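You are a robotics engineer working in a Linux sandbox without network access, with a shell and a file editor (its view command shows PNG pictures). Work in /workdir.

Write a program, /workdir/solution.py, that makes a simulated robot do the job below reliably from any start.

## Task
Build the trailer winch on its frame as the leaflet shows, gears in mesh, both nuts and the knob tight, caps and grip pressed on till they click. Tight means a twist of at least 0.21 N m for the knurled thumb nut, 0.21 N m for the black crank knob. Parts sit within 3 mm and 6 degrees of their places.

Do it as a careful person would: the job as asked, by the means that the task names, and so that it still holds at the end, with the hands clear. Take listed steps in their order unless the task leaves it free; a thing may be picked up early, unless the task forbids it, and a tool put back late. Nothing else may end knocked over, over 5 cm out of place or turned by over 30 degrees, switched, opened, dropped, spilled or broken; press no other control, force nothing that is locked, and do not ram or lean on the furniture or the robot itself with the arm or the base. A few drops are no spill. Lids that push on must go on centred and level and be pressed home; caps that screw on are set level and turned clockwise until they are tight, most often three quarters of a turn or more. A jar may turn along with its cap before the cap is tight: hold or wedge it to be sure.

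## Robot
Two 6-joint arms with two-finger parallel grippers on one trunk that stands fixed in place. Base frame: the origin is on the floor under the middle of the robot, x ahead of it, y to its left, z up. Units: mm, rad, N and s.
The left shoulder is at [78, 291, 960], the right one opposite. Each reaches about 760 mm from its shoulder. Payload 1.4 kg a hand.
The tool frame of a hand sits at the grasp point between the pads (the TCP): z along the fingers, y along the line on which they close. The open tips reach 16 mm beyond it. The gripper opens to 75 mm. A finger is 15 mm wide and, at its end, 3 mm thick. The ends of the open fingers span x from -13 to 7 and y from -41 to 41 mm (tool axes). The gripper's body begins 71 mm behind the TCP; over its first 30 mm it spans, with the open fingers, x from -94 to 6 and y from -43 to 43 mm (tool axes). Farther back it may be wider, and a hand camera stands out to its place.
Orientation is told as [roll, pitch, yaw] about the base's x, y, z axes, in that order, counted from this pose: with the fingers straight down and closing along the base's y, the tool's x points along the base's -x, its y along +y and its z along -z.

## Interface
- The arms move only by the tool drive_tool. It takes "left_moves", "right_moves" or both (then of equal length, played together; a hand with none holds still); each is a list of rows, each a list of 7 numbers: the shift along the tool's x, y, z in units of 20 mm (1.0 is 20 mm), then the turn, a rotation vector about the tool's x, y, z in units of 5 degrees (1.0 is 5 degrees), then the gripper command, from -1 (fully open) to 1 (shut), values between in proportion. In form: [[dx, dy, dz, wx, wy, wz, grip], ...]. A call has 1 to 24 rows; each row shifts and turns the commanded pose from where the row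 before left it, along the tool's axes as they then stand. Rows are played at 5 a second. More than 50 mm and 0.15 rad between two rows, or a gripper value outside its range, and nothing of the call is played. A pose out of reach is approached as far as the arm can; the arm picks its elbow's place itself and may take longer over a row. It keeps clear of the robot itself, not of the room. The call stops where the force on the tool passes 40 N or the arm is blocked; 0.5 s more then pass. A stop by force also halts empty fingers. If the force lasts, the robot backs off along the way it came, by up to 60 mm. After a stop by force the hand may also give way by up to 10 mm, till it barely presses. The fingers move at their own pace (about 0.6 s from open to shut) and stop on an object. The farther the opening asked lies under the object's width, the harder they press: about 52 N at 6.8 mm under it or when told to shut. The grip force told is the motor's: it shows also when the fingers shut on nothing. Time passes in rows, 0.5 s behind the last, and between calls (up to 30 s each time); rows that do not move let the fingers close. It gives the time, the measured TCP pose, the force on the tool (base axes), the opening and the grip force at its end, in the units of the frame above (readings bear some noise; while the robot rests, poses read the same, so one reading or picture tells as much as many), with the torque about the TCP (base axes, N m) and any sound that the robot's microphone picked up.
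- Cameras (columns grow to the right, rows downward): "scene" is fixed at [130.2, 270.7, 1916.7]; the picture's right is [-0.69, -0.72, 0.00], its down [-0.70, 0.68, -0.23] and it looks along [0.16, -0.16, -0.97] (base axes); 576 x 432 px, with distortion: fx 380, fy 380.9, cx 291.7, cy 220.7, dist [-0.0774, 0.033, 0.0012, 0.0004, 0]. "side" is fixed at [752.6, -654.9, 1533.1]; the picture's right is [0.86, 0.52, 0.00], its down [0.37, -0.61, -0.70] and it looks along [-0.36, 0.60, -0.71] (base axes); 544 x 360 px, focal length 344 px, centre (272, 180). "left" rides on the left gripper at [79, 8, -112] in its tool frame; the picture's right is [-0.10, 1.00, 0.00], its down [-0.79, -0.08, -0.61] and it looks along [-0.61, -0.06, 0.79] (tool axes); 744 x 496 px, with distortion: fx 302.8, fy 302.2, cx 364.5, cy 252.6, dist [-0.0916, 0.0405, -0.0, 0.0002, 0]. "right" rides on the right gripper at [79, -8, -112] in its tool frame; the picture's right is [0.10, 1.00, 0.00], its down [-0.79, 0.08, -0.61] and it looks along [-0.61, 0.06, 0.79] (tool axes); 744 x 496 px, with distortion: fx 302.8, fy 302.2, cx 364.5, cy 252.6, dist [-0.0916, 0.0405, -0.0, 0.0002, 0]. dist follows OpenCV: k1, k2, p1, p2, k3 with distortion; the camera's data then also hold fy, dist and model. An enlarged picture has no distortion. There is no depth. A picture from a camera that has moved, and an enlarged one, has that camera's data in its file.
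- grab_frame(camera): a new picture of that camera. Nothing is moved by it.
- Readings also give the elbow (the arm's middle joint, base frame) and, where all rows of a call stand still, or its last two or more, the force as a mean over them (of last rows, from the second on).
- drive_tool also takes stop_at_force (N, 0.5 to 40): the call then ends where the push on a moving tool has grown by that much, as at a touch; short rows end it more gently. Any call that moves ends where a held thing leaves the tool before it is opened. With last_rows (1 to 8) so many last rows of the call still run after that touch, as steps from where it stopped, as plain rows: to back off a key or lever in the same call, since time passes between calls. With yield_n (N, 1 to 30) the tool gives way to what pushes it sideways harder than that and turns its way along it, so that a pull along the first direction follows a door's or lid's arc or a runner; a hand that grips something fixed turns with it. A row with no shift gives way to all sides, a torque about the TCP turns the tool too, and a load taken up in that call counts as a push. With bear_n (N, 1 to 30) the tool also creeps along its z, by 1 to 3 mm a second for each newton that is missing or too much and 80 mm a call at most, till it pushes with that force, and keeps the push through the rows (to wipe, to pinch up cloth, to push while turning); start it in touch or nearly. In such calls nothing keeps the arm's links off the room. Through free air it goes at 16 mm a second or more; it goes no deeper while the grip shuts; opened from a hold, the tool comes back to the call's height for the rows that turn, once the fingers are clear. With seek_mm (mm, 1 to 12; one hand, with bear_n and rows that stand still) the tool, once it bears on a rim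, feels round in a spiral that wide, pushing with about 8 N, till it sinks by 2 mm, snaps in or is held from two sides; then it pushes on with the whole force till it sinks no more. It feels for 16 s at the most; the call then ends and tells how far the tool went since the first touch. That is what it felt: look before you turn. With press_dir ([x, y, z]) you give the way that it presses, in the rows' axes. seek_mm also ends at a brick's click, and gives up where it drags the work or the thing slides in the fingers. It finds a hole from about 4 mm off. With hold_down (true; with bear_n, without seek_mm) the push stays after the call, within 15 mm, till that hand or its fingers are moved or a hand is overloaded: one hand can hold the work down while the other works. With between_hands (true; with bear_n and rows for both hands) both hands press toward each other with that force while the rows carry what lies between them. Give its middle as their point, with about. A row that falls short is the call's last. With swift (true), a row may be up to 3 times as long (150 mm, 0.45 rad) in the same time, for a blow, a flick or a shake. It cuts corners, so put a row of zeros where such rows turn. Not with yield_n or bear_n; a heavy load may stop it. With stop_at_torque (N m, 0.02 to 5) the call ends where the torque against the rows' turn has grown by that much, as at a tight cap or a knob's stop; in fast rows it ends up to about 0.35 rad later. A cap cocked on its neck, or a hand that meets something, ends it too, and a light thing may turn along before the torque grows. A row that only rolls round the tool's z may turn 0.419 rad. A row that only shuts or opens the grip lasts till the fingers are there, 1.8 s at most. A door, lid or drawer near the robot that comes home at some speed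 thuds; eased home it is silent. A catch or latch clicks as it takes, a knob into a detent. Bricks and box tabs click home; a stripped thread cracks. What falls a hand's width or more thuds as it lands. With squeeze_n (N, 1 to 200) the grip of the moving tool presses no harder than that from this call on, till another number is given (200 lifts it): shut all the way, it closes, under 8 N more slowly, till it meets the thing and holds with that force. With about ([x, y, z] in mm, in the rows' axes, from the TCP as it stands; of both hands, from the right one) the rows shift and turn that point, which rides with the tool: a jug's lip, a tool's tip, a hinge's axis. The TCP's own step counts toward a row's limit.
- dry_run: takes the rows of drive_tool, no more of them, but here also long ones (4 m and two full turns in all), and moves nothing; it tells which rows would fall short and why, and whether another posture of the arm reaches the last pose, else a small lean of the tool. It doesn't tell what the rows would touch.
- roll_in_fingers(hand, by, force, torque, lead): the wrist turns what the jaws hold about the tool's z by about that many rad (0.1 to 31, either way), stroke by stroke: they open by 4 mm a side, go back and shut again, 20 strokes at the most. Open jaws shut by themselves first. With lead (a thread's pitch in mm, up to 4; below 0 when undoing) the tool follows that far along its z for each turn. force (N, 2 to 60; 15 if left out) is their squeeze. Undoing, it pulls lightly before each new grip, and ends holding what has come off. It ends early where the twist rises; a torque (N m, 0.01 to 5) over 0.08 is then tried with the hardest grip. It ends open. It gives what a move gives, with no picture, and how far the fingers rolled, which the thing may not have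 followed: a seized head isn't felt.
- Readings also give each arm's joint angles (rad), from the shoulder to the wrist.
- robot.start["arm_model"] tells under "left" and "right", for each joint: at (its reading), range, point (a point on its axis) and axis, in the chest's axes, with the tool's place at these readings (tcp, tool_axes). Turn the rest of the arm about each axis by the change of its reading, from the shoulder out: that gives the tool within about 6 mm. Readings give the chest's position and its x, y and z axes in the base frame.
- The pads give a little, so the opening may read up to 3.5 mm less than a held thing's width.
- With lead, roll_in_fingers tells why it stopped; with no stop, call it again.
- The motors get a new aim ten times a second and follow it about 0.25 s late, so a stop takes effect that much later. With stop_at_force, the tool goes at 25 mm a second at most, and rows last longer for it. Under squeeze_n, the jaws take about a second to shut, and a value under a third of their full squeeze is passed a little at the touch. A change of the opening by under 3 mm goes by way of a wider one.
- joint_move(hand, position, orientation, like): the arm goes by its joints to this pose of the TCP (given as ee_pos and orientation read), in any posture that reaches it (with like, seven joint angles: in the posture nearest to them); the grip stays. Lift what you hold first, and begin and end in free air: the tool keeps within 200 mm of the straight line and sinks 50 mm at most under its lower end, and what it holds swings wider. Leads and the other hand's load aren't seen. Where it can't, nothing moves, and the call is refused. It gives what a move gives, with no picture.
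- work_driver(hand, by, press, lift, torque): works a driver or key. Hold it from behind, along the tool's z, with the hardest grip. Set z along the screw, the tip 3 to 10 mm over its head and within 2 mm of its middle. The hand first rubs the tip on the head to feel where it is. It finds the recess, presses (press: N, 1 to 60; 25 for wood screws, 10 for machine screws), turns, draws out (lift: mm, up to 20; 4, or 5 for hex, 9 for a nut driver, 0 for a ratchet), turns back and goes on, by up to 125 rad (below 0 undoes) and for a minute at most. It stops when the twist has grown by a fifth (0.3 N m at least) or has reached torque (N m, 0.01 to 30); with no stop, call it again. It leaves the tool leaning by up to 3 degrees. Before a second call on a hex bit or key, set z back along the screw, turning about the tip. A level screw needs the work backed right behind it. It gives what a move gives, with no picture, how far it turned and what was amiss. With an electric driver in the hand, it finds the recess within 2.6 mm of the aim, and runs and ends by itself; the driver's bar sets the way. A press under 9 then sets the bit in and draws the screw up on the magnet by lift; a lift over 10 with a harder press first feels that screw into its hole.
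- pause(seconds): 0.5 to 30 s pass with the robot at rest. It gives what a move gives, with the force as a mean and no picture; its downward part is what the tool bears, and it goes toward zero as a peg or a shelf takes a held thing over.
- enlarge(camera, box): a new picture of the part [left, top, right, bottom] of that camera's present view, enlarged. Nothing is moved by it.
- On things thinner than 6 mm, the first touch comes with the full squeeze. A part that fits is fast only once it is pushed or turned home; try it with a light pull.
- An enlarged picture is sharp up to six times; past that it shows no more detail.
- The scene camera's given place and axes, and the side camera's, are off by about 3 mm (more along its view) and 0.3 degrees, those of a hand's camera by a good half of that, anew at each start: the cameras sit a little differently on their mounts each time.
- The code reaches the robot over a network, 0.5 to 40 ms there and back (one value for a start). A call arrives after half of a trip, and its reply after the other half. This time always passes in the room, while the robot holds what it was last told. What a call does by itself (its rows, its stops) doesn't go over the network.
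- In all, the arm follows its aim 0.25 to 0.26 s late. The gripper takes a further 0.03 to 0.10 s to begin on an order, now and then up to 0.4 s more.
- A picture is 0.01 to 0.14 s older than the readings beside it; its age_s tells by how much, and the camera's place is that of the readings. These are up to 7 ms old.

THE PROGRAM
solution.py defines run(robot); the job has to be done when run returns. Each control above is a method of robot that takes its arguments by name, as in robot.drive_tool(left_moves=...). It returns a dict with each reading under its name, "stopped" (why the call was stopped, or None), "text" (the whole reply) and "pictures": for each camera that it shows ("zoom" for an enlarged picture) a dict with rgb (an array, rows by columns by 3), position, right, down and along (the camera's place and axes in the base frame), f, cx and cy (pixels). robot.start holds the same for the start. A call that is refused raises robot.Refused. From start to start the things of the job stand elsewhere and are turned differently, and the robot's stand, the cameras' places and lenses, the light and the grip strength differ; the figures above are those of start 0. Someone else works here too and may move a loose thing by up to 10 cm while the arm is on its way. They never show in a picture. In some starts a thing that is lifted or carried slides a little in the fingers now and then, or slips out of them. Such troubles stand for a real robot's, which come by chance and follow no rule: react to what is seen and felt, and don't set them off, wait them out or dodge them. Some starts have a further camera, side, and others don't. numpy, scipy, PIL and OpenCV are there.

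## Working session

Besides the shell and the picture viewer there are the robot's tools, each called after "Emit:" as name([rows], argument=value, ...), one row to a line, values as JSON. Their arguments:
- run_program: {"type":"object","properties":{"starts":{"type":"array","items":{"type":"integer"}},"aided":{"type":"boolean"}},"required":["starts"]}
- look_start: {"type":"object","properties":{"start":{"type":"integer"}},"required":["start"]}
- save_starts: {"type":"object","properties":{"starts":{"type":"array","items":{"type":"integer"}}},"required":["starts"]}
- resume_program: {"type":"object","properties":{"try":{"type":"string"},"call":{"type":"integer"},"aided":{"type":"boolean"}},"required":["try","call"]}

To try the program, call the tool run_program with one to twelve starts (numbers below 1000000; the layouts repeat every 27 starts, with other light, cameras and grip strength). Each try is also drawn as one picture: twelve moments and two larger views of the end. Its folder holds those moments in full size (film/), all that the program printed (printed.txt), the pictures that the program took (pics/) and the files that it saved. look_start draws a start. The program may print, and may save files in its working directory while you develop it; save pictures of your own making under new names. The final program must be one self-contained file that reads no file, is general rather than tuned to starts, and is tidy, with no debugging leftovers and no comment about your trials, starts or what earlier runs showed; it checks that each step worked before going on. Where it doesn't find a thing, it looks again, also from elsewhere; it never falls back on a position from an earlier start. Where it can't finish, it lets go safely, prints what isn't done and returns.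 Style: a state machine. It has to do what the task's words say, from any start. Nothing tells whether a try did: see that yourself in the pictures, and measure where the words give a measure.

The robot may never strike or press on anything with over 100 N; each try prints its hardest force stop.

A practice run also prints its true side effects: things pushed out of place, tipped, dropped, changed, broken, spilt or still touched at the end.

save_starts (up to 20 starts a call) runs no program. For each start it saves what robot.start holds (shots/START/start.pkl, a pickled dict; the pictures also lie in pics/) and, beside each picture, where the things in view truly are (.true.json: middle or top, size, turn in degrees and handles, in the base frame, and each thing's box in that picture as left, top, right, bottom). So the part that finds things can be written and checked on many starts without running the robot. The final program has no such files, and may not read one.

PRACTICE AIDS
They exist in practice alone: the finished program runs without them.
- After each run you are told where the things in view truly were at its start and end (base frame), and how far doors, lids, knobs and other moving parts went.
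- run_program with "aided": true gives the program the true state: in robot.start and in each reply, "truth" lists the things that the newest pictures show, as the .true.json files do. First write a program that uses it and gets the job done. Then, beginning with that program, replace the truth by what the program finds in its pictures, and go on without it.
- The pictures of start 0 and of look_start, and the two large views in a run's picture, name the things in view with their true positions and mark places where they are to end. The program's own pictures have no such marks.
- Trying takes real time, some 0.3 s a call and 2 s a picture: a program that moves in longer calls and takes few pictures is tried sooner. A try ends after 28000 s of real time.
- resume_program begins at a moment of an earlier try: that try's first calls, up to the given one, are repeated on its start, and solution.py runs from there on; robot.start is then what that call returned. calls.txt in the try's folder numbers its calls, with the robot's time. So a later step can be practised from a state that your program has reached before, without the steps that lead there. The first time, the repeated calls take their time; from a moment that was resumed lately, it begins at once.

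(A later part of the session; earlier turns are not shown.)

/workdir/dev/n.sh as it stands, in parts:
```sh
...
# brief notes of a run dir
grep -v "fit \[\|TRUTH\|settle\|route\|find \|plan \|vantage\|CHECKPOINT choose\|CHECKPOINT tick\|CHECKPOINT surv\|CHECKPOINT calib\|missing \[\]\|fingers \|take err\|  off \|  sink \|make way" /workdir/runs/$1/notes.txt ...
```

Emit:
run_program(starts=[0,1,2,5,9,18], aided=true)

```text
start 0: the program ran to its end; ended at 605 s after 382 calls; force stops 0; side effects: none; picture: runs/022_start0/film.png
truly, at the start (base frame, mm): nylon thrust washer middle [337.0, 473.0, 760.0], turned -88.0 degrees; nylon thrust washer middle [338.0, 417.0, 760.0], turned -88.0 degrees; geared strap drum middle [599.0, 124.0, 765.0], turned -6.0 degrees; drum cheek middle [596.0, 285.0, 746.0], turned -173.0 degrees; pinion shaft middle [559.0, -45.0, 809.0], turned -128.0 degrees; ratchet ring middle [322.0, 553.0, 745.0], turned -22.0 degrees; red pawl middle [623.0, -127.0, 745.0], turned 139.0 degrees; spacer tube middle [362.0, 1.0, 775.0], turned -31.0 degrees; spacer tube middle [401.0, -257.0, 775.0], turned 161.0 degrees; upper side plate middle [442.0, 514.0, 756.0], turned -78.0 degrees; bronze bush middle [365.0, 255.0, 746.0], turned 122.0 degrees; winch crank middle [493.0, -198.0, 765.0], turned -69.0 degrees; knurled thumb nut middle [433.0, -45.0, 747.0], turned -30.0 degrees; knurled thumb nut middle [636.0, 4.0, 747.0], turned 112.0 degrees; black crank knob middle [553.0, -373.0, 748.0], turned 40.0 degrees; yellow pawl cap middle [442.0, -303.0, 746.0], turned -103.0 degrees
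truly, at the end (base frame, mm): nylon thrust washer middle [470.0, 190.0, 831.0], turned 152.0 degrees; geared strap drum middle [470.0, 190.0, 792.0], turned -24.0 degrees; drum cheek middle [470.0, 190.0, 824.0], turned -175.0 degrees; pinion shaft middle [470.0, 127.0, 813.0], turned -31.0 degrees; ratchet ring middle [470.0, 127.0, 780.0], turned -151.0 degrees; red pawl middle [449.0, 101.0, 780.0], turned -86.0 degrees; spacer tube middle [362.0, 1.0, 775.0], turned -31.0 degrees; spacer tube middle [401.0, -257.0, 775.0], turned 161.0 degrees; upper side plate middle [442.0, 514.0, 756.0], turned -78.0 degrees; bronze bush middle [365.0, 255.0, 746.0], turned 122.0 degrees; winch crank middle [493.0, -198.0, 765.0], turned -69.0 degrees; knurled thumb nut middle [433.0, -45.0, 747.0], turned -30.0 degrees; knurled thumb nut middle [636.0, 4.0, 747.0], turned 112.0 degrees; black crank knob middle [553.0, -373.0, 748.0], turned 40.0 degrees; yellow pawl cap middle [450.0, 88.0, 791.0], turned 76.0 degrees; blue axle cap middle [317.0, -82.0, 747.0], turned 19.0 degrees
The winch is built.

start 1: the program ran to its end; ended at 1289 s after 860 calls; force stops 0; side effects: none; picture: runs/022_start1/film.png
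truly, at the start (base frame, mm): nylon thrust washer middle [352.0, 271.0, 760.0], turned -95.0 degrees; nylon thrust washer middle [347.0, 215.0, 760.0], turned -95.0 degrees; geared strap drum middle [343.0, 65.0, 765.0], turned -62.0 degrees; drum cheek middle [681.0, 391.0, 746.0], turned 65.0 degrees; pinion shaft middle [511.0, -220.0, 809.0], turned -80.0 degrees; ratchet ring middle [375.0, 466.0, 745.0], turned 110.0 degrees; red pawl middle [585.0, -145.0, 745.0], turned 159.0 degrees; spacer tube middle [328.0, -44.0, 775.0], turned -157.0 degrees; spacer tube middle [558.0, -380.0, 775.0], turned -124.0 degrees; upper side plate middle [453.0, 294.0, 756.0], turned -80.0 degrees; bronze bush middle [358.0, 385.0, 746.0], turned -43.0 degrees; winch crank middle [381.0, -380.0, 765.0], turned 151.0 degrees; knurled thumb nut middle [446.0, -255.0, 747.0], turned 63.0 degrees; knurled thumb nut middle [616.0, -388.0, 747.0], turned -17.0 degrees; black crank knob middle [626.0, -233.0, 748.0], turned 72.0 degrees; yellow pawl cap middle [385.0, -451.0, 746.0], turned -26.0 degrees
truly, at the end (base frame, mm): nylon thrust washer middle [352.0, 271.0, 760.0], turned -95.0 degrees; nylon thrust washer middle [347.0, 215.0, 760.0], turned -95.0 degrees; geared strap drum middle [343.0, 65.0, 765.0], turned -62.0 degrees; drum cheek middle [681.0, 391.0, 746.0], turned 65.0 degrees; pinion shaft middle [470.0, -24.0, 813.0], turned -105.0 degrees; ratchet ring middle [375.0, 466.0, 745.0], turned 110.0 degrees; red pawl middle [585.0, -145.0, 745.0], turned 159.0 degrees; spacer tube middle [470.0, 115.0, 799.0], turned -171.0 degrees; spacer tube middle [470.0, -95.0, 799.0], turned -93.0 degrees; upper side plate middle [470.0, 9.0, 836.0], turned -90.0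 degrees; bronze bush middle [470.0, -24.0, 841.0], turned -112.0 degrees; winch crank middle [464.0, -82.0, 882.0], turned -96.0 degrees; knurled thumb nut middle [446.0, -255.0, 747.0], turned 63.0 degrees; knurled thumb nut middle [616.0, -388.0, 747.0], turned -17.0 degrees; black crank knob middle [470.0, -25.0, 876.0], turned 62.0 degrees; yellow pawl cap middle [385.0, -451.0, 746.0], turned -26.0 degrees
Stopped: the crank is not in sight. Not done: knob, grip

start 2: the program ran to its end; ended at 3430 s after 2762 calls; force stops 0; side effects: none; picture: runs/022_start2/film.png
truly, at the start (base frame, mm): nylon thrust washer middle [319.0, 336.0, 760.0], turned -114.0 degrees; nylon thrust washer middle [297.0, 285.0, 760.0], turned -114.0 degrees; geared strap drum middle [299.0, 80.0, 765.0], turned -43.0 degrees; drum cheek middle [602.0, 244.0, 746.0], turned 99.0 degrees; pinion shaft middle [488.0, -184.0, 809.0], turned -80.0 degrees; ratchet ring middle [269.0, 429.0, 745.0], turned 118.0 degrees; red pawl middle [576.0, -211.0, 745.0], turned -48.0 degrees; spacer tube middle [429.0, -391.0, 775.0], turned -121.0 degrees; spacer tube middle [615.0, -331.0, 775.0], turned 117.0 degrees; upper side plate middle [417.0, 343.0, 756.0], turned -103.0 degrees; bronze bush middle [361.0, 545.0, 746.0], turned 120.0 degrees; winch crank middle [376.0, -228.0, 765.0], turned -68.0 degrees; knurled thumb nut middle [529.0, -78.0, 747.0], turned -178.0 degrees; knurled thumb nut middle [441.0, -340.0, 747.0], turned -167.0 degrees; black crank knob middle [546.0, -370.0, 748.0], turned 76.0 degrees; yellow pawl cap middle [573.0, -481.0, 746.0], turned -137.0 degrees
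truly, at the end (base frame, mm): nylon thrust washer middle [319.0, 336.0, 760.0], turned -114.0 degrees; nylon thrust washer middle [297.0, 285.0, 760.0], turned -114.0 degrees; geared strap drum middle [299.0, 80.0, 765.0], turned -43.0 degrees; drum cheek middle [602.0, 244.0, 746.0], turned 99.0 degrees; pinion shaft middle [488.0, -184.0, 809.0], turned -80.0 degrees; ratchet ring middle [269.0, 429.0, 745.0], turned 118.0 degrees; red pawl middle [576.0, -211.0, 745.0], turned -48.0 degrees; spacer tube middle [420.0, -95.0, 799.0], turned -76.0 degrees; spacer tube middle [420.0, 115.0, 799.0], turned 165.0 degrees; upper side plate middle [420.0, 10.0, 836.0], turned -90.0 degrees; bronze bush middle [361.0, 545.0, 746.0], turned 120.0 degrees; winch crank middle [376.0, -228.0, 765.0], turned -68.0 degrees; knurled thumb nut middle [420.0, 115.0, 845.0], turned 113.0 degrees; knurled thumb nut middle [441.0, -340.0, 747.0], turned -167.0 degrees; black crank knob middle [546.0, -370.0, 748.0], turned 76.0 degrees; yellow pawl cap middle [573.0, -481.0, 746.0], turned -137.0 degrees
Stopped: the nut is not on its thread. Not done: nut, nut

start 5: the program ran to its end; ended at 565 s after 421 calls; force stops 0; side effects: none; picture: runs/022_start5/film.png
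truly, at the start (base frame, mm): nylon thrust washer middle [346.0, 351.0, 760.0], turned -116.0 degrees; nylon thrust washer middle [322.0, 300.0, 760.0], turned -116.0 degrees; geared strap drum middle [583.0, 273.0, 765.0], turned 116.0 degrees; drum cheek middle [553.0, 554.0, 746.0], turned -3.0 degrees; pinion shaft middle [523.0, -36.0, 809.0], turned -98.0 degrees; ratchet ring middle [497.0, 673.0, 745.0], turned 131.0 degrees; red pawl middle [516.0, -172.0, 745.0], turned -81.0 degrees; spacer tube middle [604.0, 162.0, 775.0], turned 114.0 degrees; spacer tube middle [722.0, -247.0, 775.0], turned 19.0 degrees; upper side plate middle [438.0, 469.0, 756.0], turned -98.0 degrees; bronze bush middle [526.0, 425.0, 746.0], turned -4.0 degrees; winch crank middle [411.0, -102.0, 765.0], turned -36.0 degrees; knurled thumb nut middle [361.0, 199.0, 747.0], turned -54.0 degrees; knurled thumb nut middle [401.0, -219.0, 747.0], turned -163.0 degrees; black crank knob middle [604.0, -258.0, 748.0], turned 91.0 degrees; yellow pawl cap middle [643.0, -136.0, 746.0], turned 85.0 degrees
truly, at the end (base frame, mm): nylon thrust washer middle [346.0, 351.0, 760.0], turned -116.0 degrees; nylon thrust washer middle [322.0, 300.0, 760.0], turned -116.0 degrees; geared strap drum middle [583.0, 273.0, 765.0], turned 116.0 degrees; drum cheek middle [553.0, 554.0, 746.0], turned -3.0 degrees; pinion shaft middle [470.0, 127.0, 813.0], turned -87.0 degrees; ratchet ring middle [497.0, 673.0, 745.0], turned 131.0 degrees; red pawl middle [516.0, -172.0, 745.0], turned -81.0 degrees; spacer tube middle [470.0, 265.0, 799.0], turned 175.0 degrees; spacer tube middle [470.0, 55.0, 799.0], turned 63.0 degrees; upper side plate middle [470.0, 159.0, 836.0], turned -90.0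 degrees; bronze bush middle [470.0, 126.0, 841.0], turned -29.0 degrees; winch crank middle [472.0, 66.0, 876.0], turned -87.0 degrees; knurled thumb nut middle [361.0, 199.0, 747.0], turned -54.0 degrees; knurled thumb nut middle [401.0, -219.0, 747.0], turned -163.0 degrees; black crank knob middle [661.0, 201.0, 757.0], turned 4.0 degrees; yellow pawl cap middle [643.0, -136.0, 746.0], turned 85.0 degrees
Stopped: not found: knob. Not done: knob, grip

start 9: the program ran to its end; ended at 573 s after 375 calls; force stops 0; side effects: none; picture: runs/022_start9/film.png
truly, at the start (base frame, mm): nylon thrust washer middle [344.0, 407.0, 760.0], turned -73.0 degrees; nylon thrust washer middle [361.0, 354.0, 760.0], turned -73.0 degrees; geared strap drum middle [579.0, 381.0, 765.0], turned -82.0 degrees; drum cheek middle [586.0, 603.0, 746.0], turned 56.0 degrees; pinion shaft middle [525.0, -62.0, 809.0], turned -91.0 degrees; ratchet ring middle [334.0, 530.0, 745.0], turned 18.0 degrees; red pawl middle [345.0, -174.0, 745.0], turned -3.0 degrees; spacer tube middle [375.0, 90.0, 775.0], turned -173.0 degrees; spacer tube middle [381.0, 15.0, 775.0], turned -168.0 degrees; upper side plate middle [459.0, 448.0, 756.0], turned -88.0 degrees; bronze bush middle [611.0, 504.0, 746.0], turned 138.0 degrees; winch crank middle [611.0, 16.0, 765.0], turned -93.0 degrees; knurled thumb nut middle [352.0, 160.0, 747.0], turned 46.0 degrees; knurled thumb nut middle [714.0, -58.0, 747.0], turned -146.0 degrees; black crank knob middle [675.0, -136.0, 748.0], turned -97.0 degrees; yellow pawl cap middle [520.0, -288.0, 746.0], turned 54.0 degrees
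truly, at the end (base frame, mm): nylon thrust washer middle [470.0, 190.0, 831.0], turned -133.0 degrees; nylon thrust washer middle [470.0, 190.0, 765.0], turned -71.0 degrees; geared strap drum middle [470.0, 190.0, 792.0], turned -120.0 degrees; drum cheek middle [470.0, 190.0, 824.0], turned 9.0 degrees; pinion shaft middle [470.0, 127.0, 813.0], turned -152.0 degrees; ratchet ring middle [470.0, 127.0, 780.0], turned -92.0 degrees; red pawl middle [449.0, 101.0, 780.0], turned -87.0 degrees; spacer tube middle [375.0, 90.0, 775.0], turned -173.0 degrees; spacer tube middle [381.0, 15.0, 775.0], turned -168.0 degrees; upper side plate middle [459.0, 448.0, 756.0], turned -88.0 degrees; bronze bush middle [611.0, 504.0, 746.0], turned 138.0 degrees; winch crank middle [611.0, 16.0, 765.0], turned -93.0 degrees; knurled thumb nut middle [352.0, 160.0, 747.0], turned 46.0 degrees; knurled thumb nut middle [714.0, -58.0, 747.0], turned -146.0 degrees; black crank knob middle [675.0, -136.0, 748.0], turned -97.0 degrees; yellow pawl cap middle [450.0, 88.0, 791.0], turned 114.0 degrees
The winch is built.

start 18: the program ran to its end; ended at 804 s after 509 calls; force stops 1, the hardest at 40 N; side effects: none; picture: runs/022_start18/film.png
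truly, at the start (base frame, mm): nylon thrust washer middle [404.0, 343.0, 760.0], turned -108.0 degrees; nylon thrust washer middle [387.0, 289.0, 760.0], turned -108.0 degrees; geared strap drum middle [600.0, 296.0, 765.0], turned -100.0 degrees; drum cheek middle [511.0, 635.0, 746.0], turned 51.0 degrees; pinion shaft middle [470.0, -75.0, 809.0], turned -101.0 degrees; ratchet ring middle [419.0, 192.0, 745.0], turned -48.0 degrees; red pawl middle [537.0, -192.0, 745.0], turned 112.0 degrees; spacer tube middle [631.0, -144.0, 775.0], turned 126.0 degrees; spacer tube middle [390.0, -104.0, 775.0], turned 1.0 degrees; upper side plate middle [485.0, 415.0, 756.0], turned -90.0 degrees; bronze bush middle [374.0, 600.0, 746.0], turned -92.0 degrees; winch crank middle [785.0, -110.0, 765.0], turned 156.0 degrees; knurled thumb nut middle [386.0, -331.0, 747.0], turned -3.0 degrees; knurled thumb nut middle [641.0, -40.0, 747.0], turned -36.0 degrees; black crank knob middle [765.0, -232.0, 748.0], turned -37.0 degrees; yellow pawl cap middle [591.0, -177.0, 746.0], turned -123.0 degrees
truly, at the end (base frame, mm): nylon thrust washer middle [404.0, 343.0, 760.0], turned -108.0 degrees; nylon thrust washer middle [387.0, 289.0, 760.0], turned -108.0 degrees; geared strap drum middle [600.0, 296.0, 765.0], turned -100.0 degrees; drum cheek middle [511.0, 635.0, 746.0], turned 51.0 degrees; pinion shaft middle [520.0, 77.0, 813.0], turned -88.0 degrees; ratchet ring middle [419.0, 192.0, 745.0], turned -48.0 degrees; red pawl middle [537.0, -192.0, 745.0], turned 112.0 degrees; spacer tube middle [520.0, 5.0, 799.0], turned 141.0 degrees; spacer tube middle [520.0, 215.0, 799.0], turned 44.0 degrees; upper side plate middle [521.0, 110.0, 836.0], turned -90.0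 degrees; bronze bush middle [521.0, 77.0, 841.0], turned -158.0 degrees; winch crank middle [523.0, 16.0, 876.0], turned -88.0 degrees; knurled thumb nut middle [386.0, -331.0, 747.0], turned -3.0 degrees; knurled thumb nut middle [641.0, -40.0, 747.0], turned -36.0 degrees; black crank knob middle [820.0, -220.0, 748.0], turned 151.0 degrees; yellow pawl cap middle [591.0, -177.0, 746.0], turned -123.0 degrees
Stopped: the knob is out of reach. Not done: knob, grip
```

```bash
cd /workdir; sed -n 25,40p /tmp/mon.txt; for s in 0 1 2 5 9 18; do echo == $s; grep "MISHAP\|CHECK \|Error\|REPLY [^e]\|strokes" runs/022_start$s/notes.txt | cut -c1-130 | sed 's/np.True_/T/g; s/np.False_/F/g; s/  */ /g'; done
```

```text
16:47:50
Mem:            3984        1063        2634          13         515        2920
%Cpu(s):100.0 us,  0.0 sy,  0.0 ni,  0.0 id,  0.0 wa,  0.0 hi,  0.0 si,  0.0 st 
 5121 agent     20   0  432924 129980  55396 R  93.5   3.2   0:32.45 python3.13
 5151 agent     20   0  523984 221052  55424 R  93.5   5.4   0:28.35 python3.13
  676 root      20   0       0      0      0 I   4.9   0.0   0:32.90 kdamond.0
    1 root      10 -10   73636  19600  10068 S   0.0   0.5   0:39.87 process_a+
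    2 root      20   0       0      0      0 S   0.0   0.0   0:00.00 kthreadd
16:48:50
Mem:            3984         994        2618          13         601        2990
%Cpu(s): 95.0 us,  2.5 sy,  0.0 ni,  2.5 id,  0.0 wa,  0.0 hi,  0.0 si,  0.0 st 
 5129 agent     20   0  433908 130680  55436 R 100.0   3.2   0:37.37 python3.13
 5109 agent     20   0  417072 114492  55232 S  94.2   2.8   0:34.29 python3.13
    1 root      10 -10   73688  19700  10068 S   0.0   0.5   0:40.22 process_a+
    2 root      20   0       0      0      0 S   0.0   0.0   0:00.00 kthreadd
    3 root      20   0       0      0      0 S   0.0   0.0   0:00.00 pool_work+
== 0
[77 119] CHECK washer[T, T] [ 0.04 0.06 -0.4 0.13 0.07 -0.11] [ 0. -0.3 -1.4] 40.8
[109 166] CHECK drum[T, T] [ 0.09 0.1 -1.9 -0.07 0.14 0.18] [ 0.4 -0.1 -0.4] 63.6
[145 217] CHECK cheek[T, T] [0.48 0.07 0.15 0.03 0.21 0.08] [-0.1 -0.3 -0.6] 34.1
[176 264] CHECK washer[T, T] [-0.1 0.23 0.39 -0.17 0. -0.41] [-0.6 0.1 -1.5] 40.7
[217 331] CHECK shaft[T, T] [-0.43 0.16 -1.61 -0.19 -0.4 -0.14] [-3.3 -3. -1.2] 23.7
[254 388] CHECK ring[T, T] [-0.3 0.14 0.41 0.13 0.13 -0.06] [ 1.1 -0.6 -0.8] 43.5
[258 402] MISHAP Lost('the pawl is not in sight')
[339 527] CHECK pawl[T, T] [-0.5 -0.05 -0.36 -0.17 -1.68 2.78] [ 0.6 0.4 -1.7] 53.5
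[373 585] REPLY heard: snap
[379 590] CHECK yellow cap[T, T] [-0.82 1.29 -1.25 1.19 0.46 -4.46] [-2.6 -3.5 -0.4] 24.6
== 1
[76 110] CHECK shaft[T, T] [-0.39 -0.01 -1.32 0.08 -0.2 0.2 ] [-0.1 0. -0.7] 23.0
[113 168] CHECK tube[T, T] [ 0.23 -0.1 -1.28 0.08 0.08 -0.26] [-2.2 1.3 -0.5] 27.4
[148 222] CHECK tube[T, T] [ 0.1 -0.37 -0.2 0.05 0.01 -0.05] [ 0.5 -0.1 -1.2] 27.4
[183 273] CHECK plate[T, T] [-0.19 0.04 0.03 -0.12 -0.05 0.1 ] [-3.5 3.1 -2.5] 57.9
[221 334] CHECK bush[T, T] [ 0.16 0.52 1.92 -0.27 -0.1 0.3 ] [-1.4 1.2 -0.5] 35.9
[256 386] CHECK crank[T, T] [ 1.58 0.36 -0.74 0.18 7.28 -0.13] [-1. -0.6 -1.4] 31.8
[317 481] CHECK knob[T, T] [-0.2 -1.04 7.06 1.07 0.33 0.15] [-0.1 -0.1 -1.5] 41.9
[317 481] strokes left 144 tilt 25.0 50.0
[351 560] MISHAP Lost('the knob is not on its thread')
[359 571] CHECK knob[T, T] [-0.29 -1.34 4.3 1.63 -0.41 9.49] [ 0.5 0.8 -1.2] 23.8
[359 571] strokes left 144 tilt 25.0 50.0
[388 634] MISHAP Lost('the knob is not on its thread')
[396 644] CHECK knob[T, T] [-0.17 -1.22 4.33 1.47 -1.27 2.09] [ 0.1 0.2 -0.1] 23.6
[396 644] strokes left 144 tilt 25.0 50.0
[417 681] REPLY stopped in row 9 (left hand): the torque grew by the amount asked; the commanded pose is now the measured one
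[484 818] REPLY stopped in row 12 (left hand): the torque grew by the amount asked; the commanded pose is now the measured one
[532 874] REPLY stopped in row 4 (left hand): the torque grew by the amount asked; the commanded pose is now the measured one
[576 925] REPLY stopped in row 3 (left hand): the torque grew by the amount asked; the commanded pose is now the measured one
[620 975] MISHAP Lost('the knob is not on its thread')
[628 986] CHECK knob[T, T] [-0.12 -0.92 -0.45 0.54 -0.58 42.33] [-0.1 -0.3 -1.3] 23.3
[628 986] strokes left 144 tilt 25.0 50.0
[648 1017] REPLY stopped in row 5 (left hand): the torque grew by the amount asked; the commanded pose is now the measured one
[694 1073] REPLY stopped in row 6 (left hand): the torque grew by the amount asked; the commanded pose is now the measured one
[740 1126] REPLY stopped in row 3 (left hand): the torque grew by the amount asked; the commanded pose is now the measured one
[766 1159] MISHAP Lost('the knob is not on its thread')
[774 1170] CHECK knob[T, T] [ 0.27 -0.85 -0.65 0.65 -0.01 -9.96] [ 0. 0.1 -0.5] 23.4
[774 1170] strokes left 144 tilt 25.0 50.0
[782 1177] MISHAP Lost('the crank is not in sight')
[789 1184] CHECK knob[T, T] [ 0.56 -0.06 -0.36 0.49 0.04 -10.16] [-0.8 -0.1 -0.5] 41.5
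[789 1184] strokes left 144 tilt 25.0 50.0
[813 1225] REPLY stopped in row 2 (left hand): the torque grew by the amount asked; the commanded pose is now the measured one
[844 1261] MISHAP Lost('the crank is not in sight')
[851 1268] CHECK knob[T, T] [ 0.11 -0.67 -0.46 0.37 0.26 -14.24] [-0.4 -0.5 -0.6] 51.6
[851 1268] strokes left 144 tilt 25.0 70.0
[855 1272] MISHAP Lost('the crank is not in sight')
== 2
[74 119] CHECK tube[T, T] [-0.32 0.33 -0.18 -0. -0.1 0.23] [ 0. -1.9 -0.3] 27.4
[112 180] CHECK tube[T, T] [ 0.01 -0.51 -0.68 0.19 -0.05 -0.3 ] [-1.7 -0.3 -1.4] 28.0
[146 226] CHECK plate[T, T] [-0.27 0.12 0.05 -0.01 -0.14 0.06] [-0.3 -0.5 -0.7] 57.6
[181 270] CHECK nut[T, T] [ 0.38 0.04 8.2 0.14 -0.52 -0.85] [ 0.3 0.4 -0.7] 38.6
[181 270] strokes left 176 tilt 0.0 None
[261 494] REPLY stopped in row 11 (left hand): the torque grew by the amount asked; the commanded pose is now the measured one
[299 535] REPLY stopped in row 3 (left hand): the torque grew by the amount asked; the commanded pose is now the measured one
[320 560] REPLY stopped in row 3 (left hand): the torque grew by the amount asked; the commanded pose is now the measured one
[342 585] REPLY stopped in row 3 (left hand): the torque grew by the amount asked; the commanded pose is now the measured one
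[365 614] REPLY stopped in row 3 (left hand): the torque grew by the amount asked; the commanded pose is now the measured one
[389 644] REPLY stopped in row 3 (left hand): the torque grew by the amount asked; the commanded pose is now the measured one
[412 669] REPLY stopped in row 3 (left hand): the torque grew by the amount asked; the commanded pose is now the measured one
[435 694] REPLY stopped in row 3 (left hand): the torque grew by the amount asked; the commanded pose is now the measured one
[461 724] REPLY stopped in row 3 (left hand): the torque grew by the amount asked; the commanded pose is now the measured one
[486 750] MISHAP Stopped('the nut does not get tight')
[493 757] CHECK nut[False, T] [-0.32 0.35 1.31 -0.41 0.22 -1.47] [ 0. -0.2 0.4] 52.9
[493 757] strokes left 176 tilt 0.0 None
[503 770] REPLY stopped in row 3 (left hand): the torque grew by the amount asked; the commanded pose is now the measured one
[527 798] REPLY stopped in row 3 (left hand): the torque grew by the amount asked; the commanded pose is now the measured one
[554 832] REPLY stopped in row 3 (left hand): the torque grew by the amount asked; the commanded pose is now the measured one
[583 864] REPLY stopped in row 3 (left hand): the torque grew by the amount asked; the commanded pose is now the measured one
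[606 892] REPLY stopped in row 3 (left hand): the torque grew by the amount asked; the commanded pose is now the measured one
[631 922] REPLY stopped in row 3 (left hand): the torque grew by the amount asked; the commanded pose is now the measured one
[657 950] REPLY stopped in row 3 (left hand): the torque grew by the amount asked; the commanded pose is now the measured one
[683 981] REPLY stopped in row 4 (left hand): the torque grew by the amount asked; the commanded pose is now the measured one
[710 1013] REPLY stopped in row 4 (left hand): the torque grew by the amount asked; the commanded pose is now the measured one
[741 1048] REPLY stopped in row 5 (left hand): the torque grew by the amount asked; the commanded pose is now the measured one
[768 1078] REPLY stopped in row 5 (left hand): the torque grew by the amount asked; the commanded pose is now the measured one
[787 1101] REPLY stopped in row 2 (left hand): the torque grew by the amount asked; the commanded pose is now the measured one
[806 1122] REPLY stopped in row 2 (left hand): the torque grew by the amount asked; the commanded pose is now the measured one
[824 1142] REPLY stopped in row 2 (left hand): the torque grew by the amount asked; the commanded pose is now the measured one
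[843 1166] REPLY stopped in row 3 (left hand): the torque grew by the amount asked; the commanded pose is now the measured one
[861 1186] REPLY stopped in row 3 (left hand): the torque grew by the amount asked; the commanded pose is now the measured one
[878 1206] REPLY stopped in row 2 (left hand): the torque grew by the amount asked; the commanded pose is now the measured one
[894 1225] REPLY stopped in row 2 (left hand): the torque grew by the amount asked; the commanded pose is now the measured one
[915 1250] REPLY stopped in row 2 (left hand): the torque grew by the amount asked; the commanded pose is now the measured one
[933 1270] REPLY stopped in row 2 (left hand): the torque grew by the amount asked; the commanded pose is now the measured one
[950 1291] REPLY stopped in row 5 (left hand): the torque grew by the amount asked; the commanded pose is now the measured one
[968 1310] MISHAP Stopped('the nut does not get tight')
[975 1316] CHECK nut[False, T] [-0.19 0.54 1.37 -0.36 0.16 -4.66] [-0.3 0.4 -0.8] 66.8
[975 1316] strokes left 176 tilt 0.0 None
[984 1328] REPLY stopped in row 2 (left hand): the torque grew by the amount asked; the commanded pose is now the measured one
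[1004 1355] REPLY stopped in row 2 (left hand): the torque grew by the amount asked; the commanded pose is now the measured one
[1020 1374] REPLY stopped in row 3 (left hand): the torque grew by the amount asked; the commanded pose is now the measured one
[1039 1396] REPLY stopped in row 6 (left hand): the torque grew by the amount asked; the commanded pose is now the measured one
[1057 1416] REPLY stopped in row 2 (left hand): the torque grew by the amount asked; the commanded pose is now the measured one
[1075 1439] REPLY stopped in row 2 (left hand): the torque grew by the amount asked; the commanded pose is now the measured one
[1095 1464] REPLY stopped in row 12 (left hand): the held thing left the tool; the commanded pose is now the measured one
[1115 1487] REPLY stopped in row 3 (left hand): the torque grew by the amount asked; the commanded pose is now the measured one
[1135 1513] REPLY stopped in row 2 (left hand): the torque grew by the amount asked; the commanded pose is now the measured one
[1155 1538] REPLY stopped in row 12 (left hand): the held thing left the tool; the commanded pose is now the measured one
[1173 1560] REPLY stopped in row 2 (left hand): the torque grew by the amount asked; the commanded pose is now the measured one
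[1190 1585] REPLY stopped in row 12 (left hand): the held thing left the tool; the commanded pose is now the measured one
[1209 1607] REPLY stopped in row 2 (left hand): the torque grew by the amount asked; the commanded pose is now the measured one
[1227 1629] REPLY stopped in row 2 (left hand): the torque grew by the amount asked; the commanded pose is now the measured one
[1245 1650] REPLY stopped in row 2 (left hand): the torque grew by the amount asked; the commanded pose is now the measured one
[1266 1673] REPLY stopped in row 2 (left hand): the torque grew by the amount asked; the commanded pose is now the measured one
[1285 1694] REPLY stopped in row 2 (left hand): the torque grew by the amount asked; the commanded pose is now the measured one
[1304 1716] REPLY stopped in row 2 (left hand): the torque grew by the amount asked; the commanded pose is now the measured one
[1324 1738] REPLY stopped in row 2 (left hand): the torque grew by the amount asked; the commanded pose is now the measured one
[1341 1758] REPLY stopped in row 2 (left hand): the torque grew by the amount asked; the commanded pose is now the measured one
[1357 1777] REPLY stopped in row 2 (left hand): the torque grew by the amount asked; the commanded pose is now the measured one
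[1376 1798] MISHAP Stopped('the nut does not get tight')
[1383 1804] CHECK nut[False, T] [-0.23 0.46 1.24 -0.43 0.14 -5.29] [ 0.1 0.7 -0.1] 74.6
[1383 1804] strokes left 176 tilt 0.0 None
[1392 1816] REPLY stopped in row 2 (left hand): the torque grew by the amount asked; the commanded pose is now the measured one
[1410 1839] REPLY stopped in row 2 (left hand): the torque grew by the amount asked; the commanded pose is now the measured one
[1429 1862] REPLY stopped in row 2 (left hand): the torque grew by the amount asked; the commanded pose is now the measured one
[1450 1889] REPLY stopped in row 2 (left hand): the torque grew by the amount asked; the commanded pose is now the measured one
[1470 1913] REPLY stopped in row 2 (left hand): the torque grew by the amount asked; the commanded pose is now the measured one
[1487 1933] REPLY stopped in row 2 (left hand): the torque grew by the amount asked; the commanded pose is now the measured one
[1508 1959] REPLY stopped in row 2 (left hand): the torque grew by the amount asked; the commanded pose is now the measured one
[1525 1981] REPLY stopped in row 2 (left hand): the torque grew by the amount asked; the commanded pose is now the measured one
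[1545 2006] REPLY stopped in row 2 (left hand): the torque grew by the amount asked; the commanded pose is now the measured one
[1565 2029] REPLY stopped in row 2 (left hand): the torque grew by the amount asked; the commanded pose is now the measured one
[1581 2049] REPLY stopped in row 2 (left hand): the torque grew by the amount asked; the commanded pose is now the measured one
[1600 2072] REPLY stopped in row 2 (left hand): the torque grew by the amount asked; the commanded pose is now the measured one
[1622 2102] REPLY stopped in row 2 (left hand): the torque grew by the amount asked; the commanded pose is now the measured one
[1641 2127] REPLY stopped in row 2 (left hand): the torque grew by the amount asked; the commanded pose is now the measured one
[1661 2153] REPLY stopped in row 2 (left hand): the torque grew by the amount asked; the commanded pose is now the measured one
[1682 2180] REPLY stopped in row 2 (left hand): the torque grew by the amount asked; the commanded pose is now the measured one
[1698 2199] REPLY stopped in row 2 (left hand): the torque grew by the amount asked; the commanded pose is now the measured one
[1715 2220] REPLY stopped in row 2 (left hand): the torque grew by the amount asked; the commanded pose is now the measured one
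[1733 2241] REPLY stopped in row 2 (left hand): the torque grew by the amount asked; the commanded pose is now the measured one
[1750 2261] REPLY stopped in row 2 (left hand): the torque grew by the amount asked; the commanded pose is now the measured one
[1767 2281] REPLY stopped in row 2 (left hand): the torque grew by the amount asked; the commanded pose is now the measured one
[1787 2305] MISHAP Stopped('the nut does not get tight')
[1794 2311] CHECK nut[False, T] [-0.27 0.28 1.13 -0.46 0.09 -7.06] [1.3 0.3 0.8] 74.6
[1794 2311] strokes left 176 tilt 0.0 None
[1804 2324] REPLY stopped in row 2 (left hand): the torque grew by the amount asked; the commanded pose is now the measured one
[1823 2348] REPLY stopped in row 2 (left hand): the torque grew by the amount asked; the commanded pose is now the measured one
[1841 2368] REPLY stopped in row 2 (left hand): the torque grew by the amount asked; the commanded pose is now the measured one
[1860 2389] REPLY stopped in row 2 (left hand): the torque grew by the amount asked; the commanded pose is now the measured one
[1875 2408] REPLY stopped in row 2 (left hand): the torque grew by the amount asked; the commanded pose is now the measured one
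[1892 2428] REPLY stopped in row 2 (left hand): the torque grew by the amount asked; the commanded pose is now the measured one
[1912 2450] REPLY stopped in row 2 (left hand): the torque grew by the amount asked; the commanded pose is now the measured one
[1929 2469] REPLY stopped in row 3 (left hand): the torque grew by the amount asked; the commanded pose is now the measured one
[1947 2490] REPLY stopped in row 3 (left hand): the torque grew by the amount asked; the commanded pose is now the measured one
[1968 2514] REPLY stopped in row 3 (left hand): the torque grew by the amount asked; the commanded pose is now the measured one
[1985 2533] REPLY stopped in row 2 (left hand): the torque grew by the amount asked; the commanded pose is now the measured one
[2002 2553] REPLY stopped in row 2 (left hand): the torque grew by the amount asked; the commanded pose is now the measured one
[2023 2578] REPLY stopped in row 3 (left hand): the torque grew by the amount asked; the commanded pose is now the measured one
[2040 2597] REPLY stopped in row 3 (left hand): the torque grew by the amount asked; the commanded pose is now the measured one
[2057 2617] REPLY stopped in row 3 (left hand): the torque grew by the amount asked; the commanded pose is now the measured one
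[2077 2638] REPLY stopped in row 3 (left hand): the torque grew by the amount asked; the commanded pose is now the measured one
[2095 2659] REPLY stopped in row 3 (left hand): the torque grew by the amount asked; the commanded pose is now the measured one
[2114 2682] REPLY stopped in row 3 (left hand): the torque grew by the amount asked; the commanded pose is now the measured one
[2134 2704] REPLY stopped in row 3 (left hand): the torque grew by the amount asked; the commanded pose is now the measured one
[2153 2727] REPLY stopped in row 3 (left hand): the torque grew by the amount asked; the commanded pose is now the measured one
[2171 2748] REPLY stopped in row 3 (left hand): the torque grew by the amount asked; the commanded pose is now the measured one
[2189 2767] MISHAP Stopped('the nut does not get tight')
[2196 2773] CHECK nut[False, T] [-0.13 0.44 1.22 -0.44 0.13 -9.89] [-0.7 -0.5 -0.1] 74.6
[2196 2773] strokes left 176 tilt 0.0 None
[2205 2786] REPLY stopped in row 3 (left hand): the torque grew by the amount asked; the commanded pose is now the measured one
[2222 2805] REPLY stopped in row 3 (left hand): the torque grew by the amount asked; the commanded pose is now the measured one
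[2240 2826] REPLY stopped in row 3 (left hand): the torque grew by the amount asked; the commanded pose is now the measured one
[2260 2847] REPLY stopped in row 3 (left hand): the torque grew by the amount asked; the commanded pose is now the measured one
[2278 2868] REPLY stopped in row 3 (left hand): the torque grew by the amount asked; the commanded pose is now the measured one
[2296 2889] REPLY stopped in row 3 (left hand): the torque grew by the amount asked; the commanded pose is now the measured one
[2316 2912] REPLY stopped in row 3 (left hand): the torque grew by the amount asked; the commanded pose is now the measured one
[2335 2933] REPLY stopped in row 3 (left hand): the torque grew by the amount asked; the commanded pose is now the measured one
[2354 2955] REPLY stopped in row 3 (left hand): the torque grew by the amount asked; the commanded pose is now the measured one
[2374 2976] REPLY stopped in row 3 (left hand): the torque grew by the amount asked; the commanded pose is now the measured one
[2394 2999] REPLY stopped in row 3 (left hand): the torque grew by the amount asked; the commanded pose is now the measured one
[2412 3020] REPLY stopped in row 3 (left hand): the torque grew by the amount asked; the commanded pose is now the measured one
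[2434 3044] REPLY stopped in row 3 (left hand): the torque grew by the amount asked; the commanded pose is now the measured one
[2452 3065] REPLY stopped in row 3 (left hand): the torque grew by the amount asked; the commanded pose is now the measured one
[2473 3089] REPLY stopped in row 3 (left hand): the torque grew by the amount asked; the commanded pose is now the measured one
[2496 3114] REPLY stopped in row 3 (left hand): the torque grew by the amount asked; the commanded pose is now the measured one
[2515 3136] REPLY stopped in row 3 (left hand): the torque grew by the amount asked; the commanded pose is now the measured one
[2534 3158] REPLY stopped in row 3 (left hand): the torque grew by the amount asked; the commanded pose is now the measured one
[2555 3182] REPLY stopped in row 3 (left hand): the torque grew by the amount asked; the commanded pose is now the measured one
[2574 3204] REPLY stopped in row 3 (left hand): the torque grew by the amount asked; the commanded pose is now the measured one
[2594 3227] REPLY stopped in row 3 (left hand): the torque grew by the amount asked; the commanded pose is now the measured one
[2614 3248] MISHAP Stopped('the nut does not get tight')
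[2622 3256] CHECK nut[False, T] [ -0.15 0.36 1.12 -0.4 0.2 -12.86] [-2.3 -0.2 -1.3] 74.6
[2622 3256] strokes left 176 tilt 0.0 None
[2631 3268] REPLY stopped in row 3 (left hand): the torque grew by the amount asked; the commanded pose is now the measured one
[2654 3298] REPLY stopped in row 3 (left hand): the torque grew by the amount asked; the commanded pose is now the measured one
[2676 3324] REPLY stopped in row 3 (left hand): the torque grew by the amount asked; the commanded pose is now the measured one
[2700 3352] REPLY stopped in row 3 (left hand): the torque grew by the amount asked; the commanded pose is now the measured one
[2720 3374] REPLY stopped in row 3 (left hand): the torque grew by the amount asked; the commanded pose is now the measured one
[2740 3397] REPLY stopped in row 3 (left hand): the torque grew by the amount asked; the commanded pose is now the measured one
[2757 3414] MISHAP Lost('the nut is not on its thread')
== 5
[80 124] CHECK shaft[T, T] [-0.31 0. -2.03 -0.08 -0.21 -0.39] [-2.7 -2.8 -1.1] 23.3
[120 186] CHECK tube[T, T] [ 0.32 -0.23 -0.46 0.18 -0.02 -0.05] [-0.4 0.5 -1.9] 27.6
[161 256] CHECK tube[T, T] [ 0.42 -0.05 -0.17 -0.12 0.13 0.13] [-0.3 0.8 -2.1] 27.1
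[196 305] CHECK plate[T, T] [-0.16 0.32 -0.04 0.06 -0.15 0.12] [-0.2 0.6 -0.5] 57.7
[231 360] CHECK bush[T, T] [ 0.19 -0.14 2.13 -0.14 -0. 0.29] [-0.4 -0.1 -1.4] 36.6
[271 420] CHECK crank[T, T] [ 1.15 0.21 0.24 0.18 7.64 -0.15] [-0.2 -0.8 -1.3] 31.6
[315 496] REPLY heard: thud
[319 499] CHECK knob[F, F] [ 0. 0. 0. 0. -0. -0.35] [-2.1 -2.2 -1.5] 42.1
[319 499] MISHAP Lost('the knob is not in its place')
[338 516] MISHAP Lost('not found: knob')
[354 524] MISHAP Lost('not found: knob')
[370 532] MISHAP Lost('not found: knob')
[386 540] MISHAP Lost('not found: knob')
[403 549] MISHAP Lost('not found: knob')
[419 557] MISHAP Lost('not found: knob')
== 9
[76 116] CHECK washer[T, T] [-0.05 0.27 -0.27 -0.01 -0.1 0.03] [-0.4 -0.9 -0.4] 39.8
[80 125] MISHAP Lost('the drum is not in sight')
[136 212] CHECK drum[T, T] [ 0.03 0.53 -1.3 -0.19 0.15 0.4 ] [ 0.2 1. -1.5] 63.6
[173 271] CHECK cheek[T, T] [ 0.26 0.37 0.66 -0.03 0.07 0.35] [ 0.6 1.2 -1.3] 34.5
[209 318] CHECK washer[T, T] [-0.09 0.28 0.71 -0.08 0.03 0.49] [ 0.3 -0.5 -1.5] 40.9
[253 387] CHECK shaft[T, T] [-0.18 0.08 -1.6 -0.48 0.29 -0.22] [ 0.1 0.2 -0.1] 23.2
[290 443] CHECK ring[T, T] [-0.5 0.05 0.31 0.2 0.45 -0.43] [ 0.7 -0.3 -1.9] 43.5
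[331 500] CHECK pawl[T, T] [ 0.35 0.53 -0.89 0.23 -2.27 1.18] [ 0.7 -0.8 -1.1] 52.5
[365 552] REPLY heard: snap
[371 558] CHECK yellow cap[T, T] [ 0.33 -0.01 -0.52 -0.16 -0.02 -0.11] [-0.6 -0.2 -0.9] 24.9
== 18
[85 144] CHECK shaft[T, T] [-0.1 -0.01 -1.13 -0.03 -0.11 -0.12] [-0.9 0.5 -2. ] 23.0
[128 215] CHECK tube[T, T] [ 0.16 0.07 -0.45 0.16 -0.08 0.05] [-0.2 1.3 -1. ] 26.9
[158 254] CHECK tube[T, T] [-0.07 -0.11 -0.69 0.14 -0.02 0. ] [-2.5 -2.2 -0.4] 28.2
[174 282] REPLY stopped in row 8 (left hand): the held thing left the tool; the commanded pose is now the measured one
[174 282] MISHAP Stopped('stopped in row 8 (left hand): the held thing left the tool; the commanded pose is now the measured one')
[222 368] CHECK plate[F, F] [ 0. 0. 0. -0. -0. 0.14] [-2. 0. -1.3] 10.1
[222 368] MISHAP Lost('the plate is not in its place')
[284 459] CHECK plate[T, T] [-0.1 0.47 0.09 -0.01 -0.05 0.05] [-1.3 1. -1.1] 57.5
[319 512] CHECK bush[T, T] [ 0.04 0.35 1.73 -0.2 -0.08 -0.01] [-0.4 0.1 0.7] 36.5
[383 639] CHECK crank[T, T] [ 1.17 0.89 -0.41 -0.57 7.41 -0.45] [-2.3 -0.7 -0.4] 31.2
[387 667] REPLY stops so far: 1, the hardest at 40 N stopped in row 4 (right hand): the force on the tool passed its limit at 40
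[387 667] MISHAP Stopped('stopped in row 4 (right hand): the force on the tool passed its limit at 40 N (the readings are from aft
[388 668] REPLY stops so far: 1, the hardest at 40 N
[389 670] REPLY stops so far: 1, the hardest at 40 N
[390 671] REPLY stops so far: 1, the hardest at 40 N
[391 673] REPLY stops so far: 1, the hardest at 40 N
[392 678] REPLY stops so far: 1, the hardest at 40 N
[393 679] REPLY stops so far: 1, the hardest at 40 N
[394 685] REPLY stops so far: 1, the hardest at 40 N
[395 687] REPLY stops so far: 1, the hardest at 40 N
[410 718] REPLY stops so far: 1, the hardest at 40 N
[411 720] REPLY stops so far: 1, the hardest at 40 N
[412 721] REPLY stops so far: 1, the hardest at 40 N
[413 722] REPLY stops so far: 1, the hardest at 40 N
[415 725] REPLY stops so far: 1, the hardest at 40 N
[416 726] REPLY stops so far: 1, the hardest at 40 N
[418 729] REPLY stops so far: 1, the hardest at 40 N
[419 732] REPLY stops so far: 1, the hardest at 40 N
[420 734] REPLY stops so far: 1, the hardest at 40 N
[421 737] REPLY stops so far: 1, the hardest at 40 N
[422 740] REPLY stops so far: 1, the hardest at 40 N
[423 741] REPLY stops so far: 1, the hardest at 40 N
[424 744] REPLY stops so far: 1, the hardest at 40 N
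[424 744] MISHAP Lost('the fingers missed the knob')
[425 745] REPLY stops so far: 1, the hardest at 40 N
[426 746] REPLY stops so far: 1, the hardest at 40 N
[427 748] REPLY stops so far: 1, the hardest at 40 N
[428 754] REPLY stops so far: 1, the hardest at 40 N
[429 756] REPLY stops so far: 1, the hardest at 40 N
[443 756] MISHAP Lost('the knob is out of reach')
[444 765] REPLY stops so far: 1, the hardest at 40 N
[445 766] REPLY stops so far: 1, the hardest at 40 N
[459 766] MISHAP Lost('the knob is out of reach')
[460 774] REPLY stops so far: 1, the hardest at 40 N
[461 775] REPLY stops so far: 1, the hardest at 40 N
[475 775] MISHAP Lost('the knob is out of reach')
[476 784] REPLY stops so far: 1, the hardest at 40 N
[477 785] REPLY stops so far: 1, the hardest at 40 N
[491 785] MISHAP Lost('the knob is out of reach')
[492 793] REPLY stops so far: 1, the hardest at 40 N
[493 794] REPLY stops so far: 1, the hardest at 40 N
[507 794] MISHAP Lost('the knob is out of reach')
[508 802] REPLY stops so far: 1, the hardest at 40 N
[509 804] REPLY stops so far: 1, the hardest at 40 N
```

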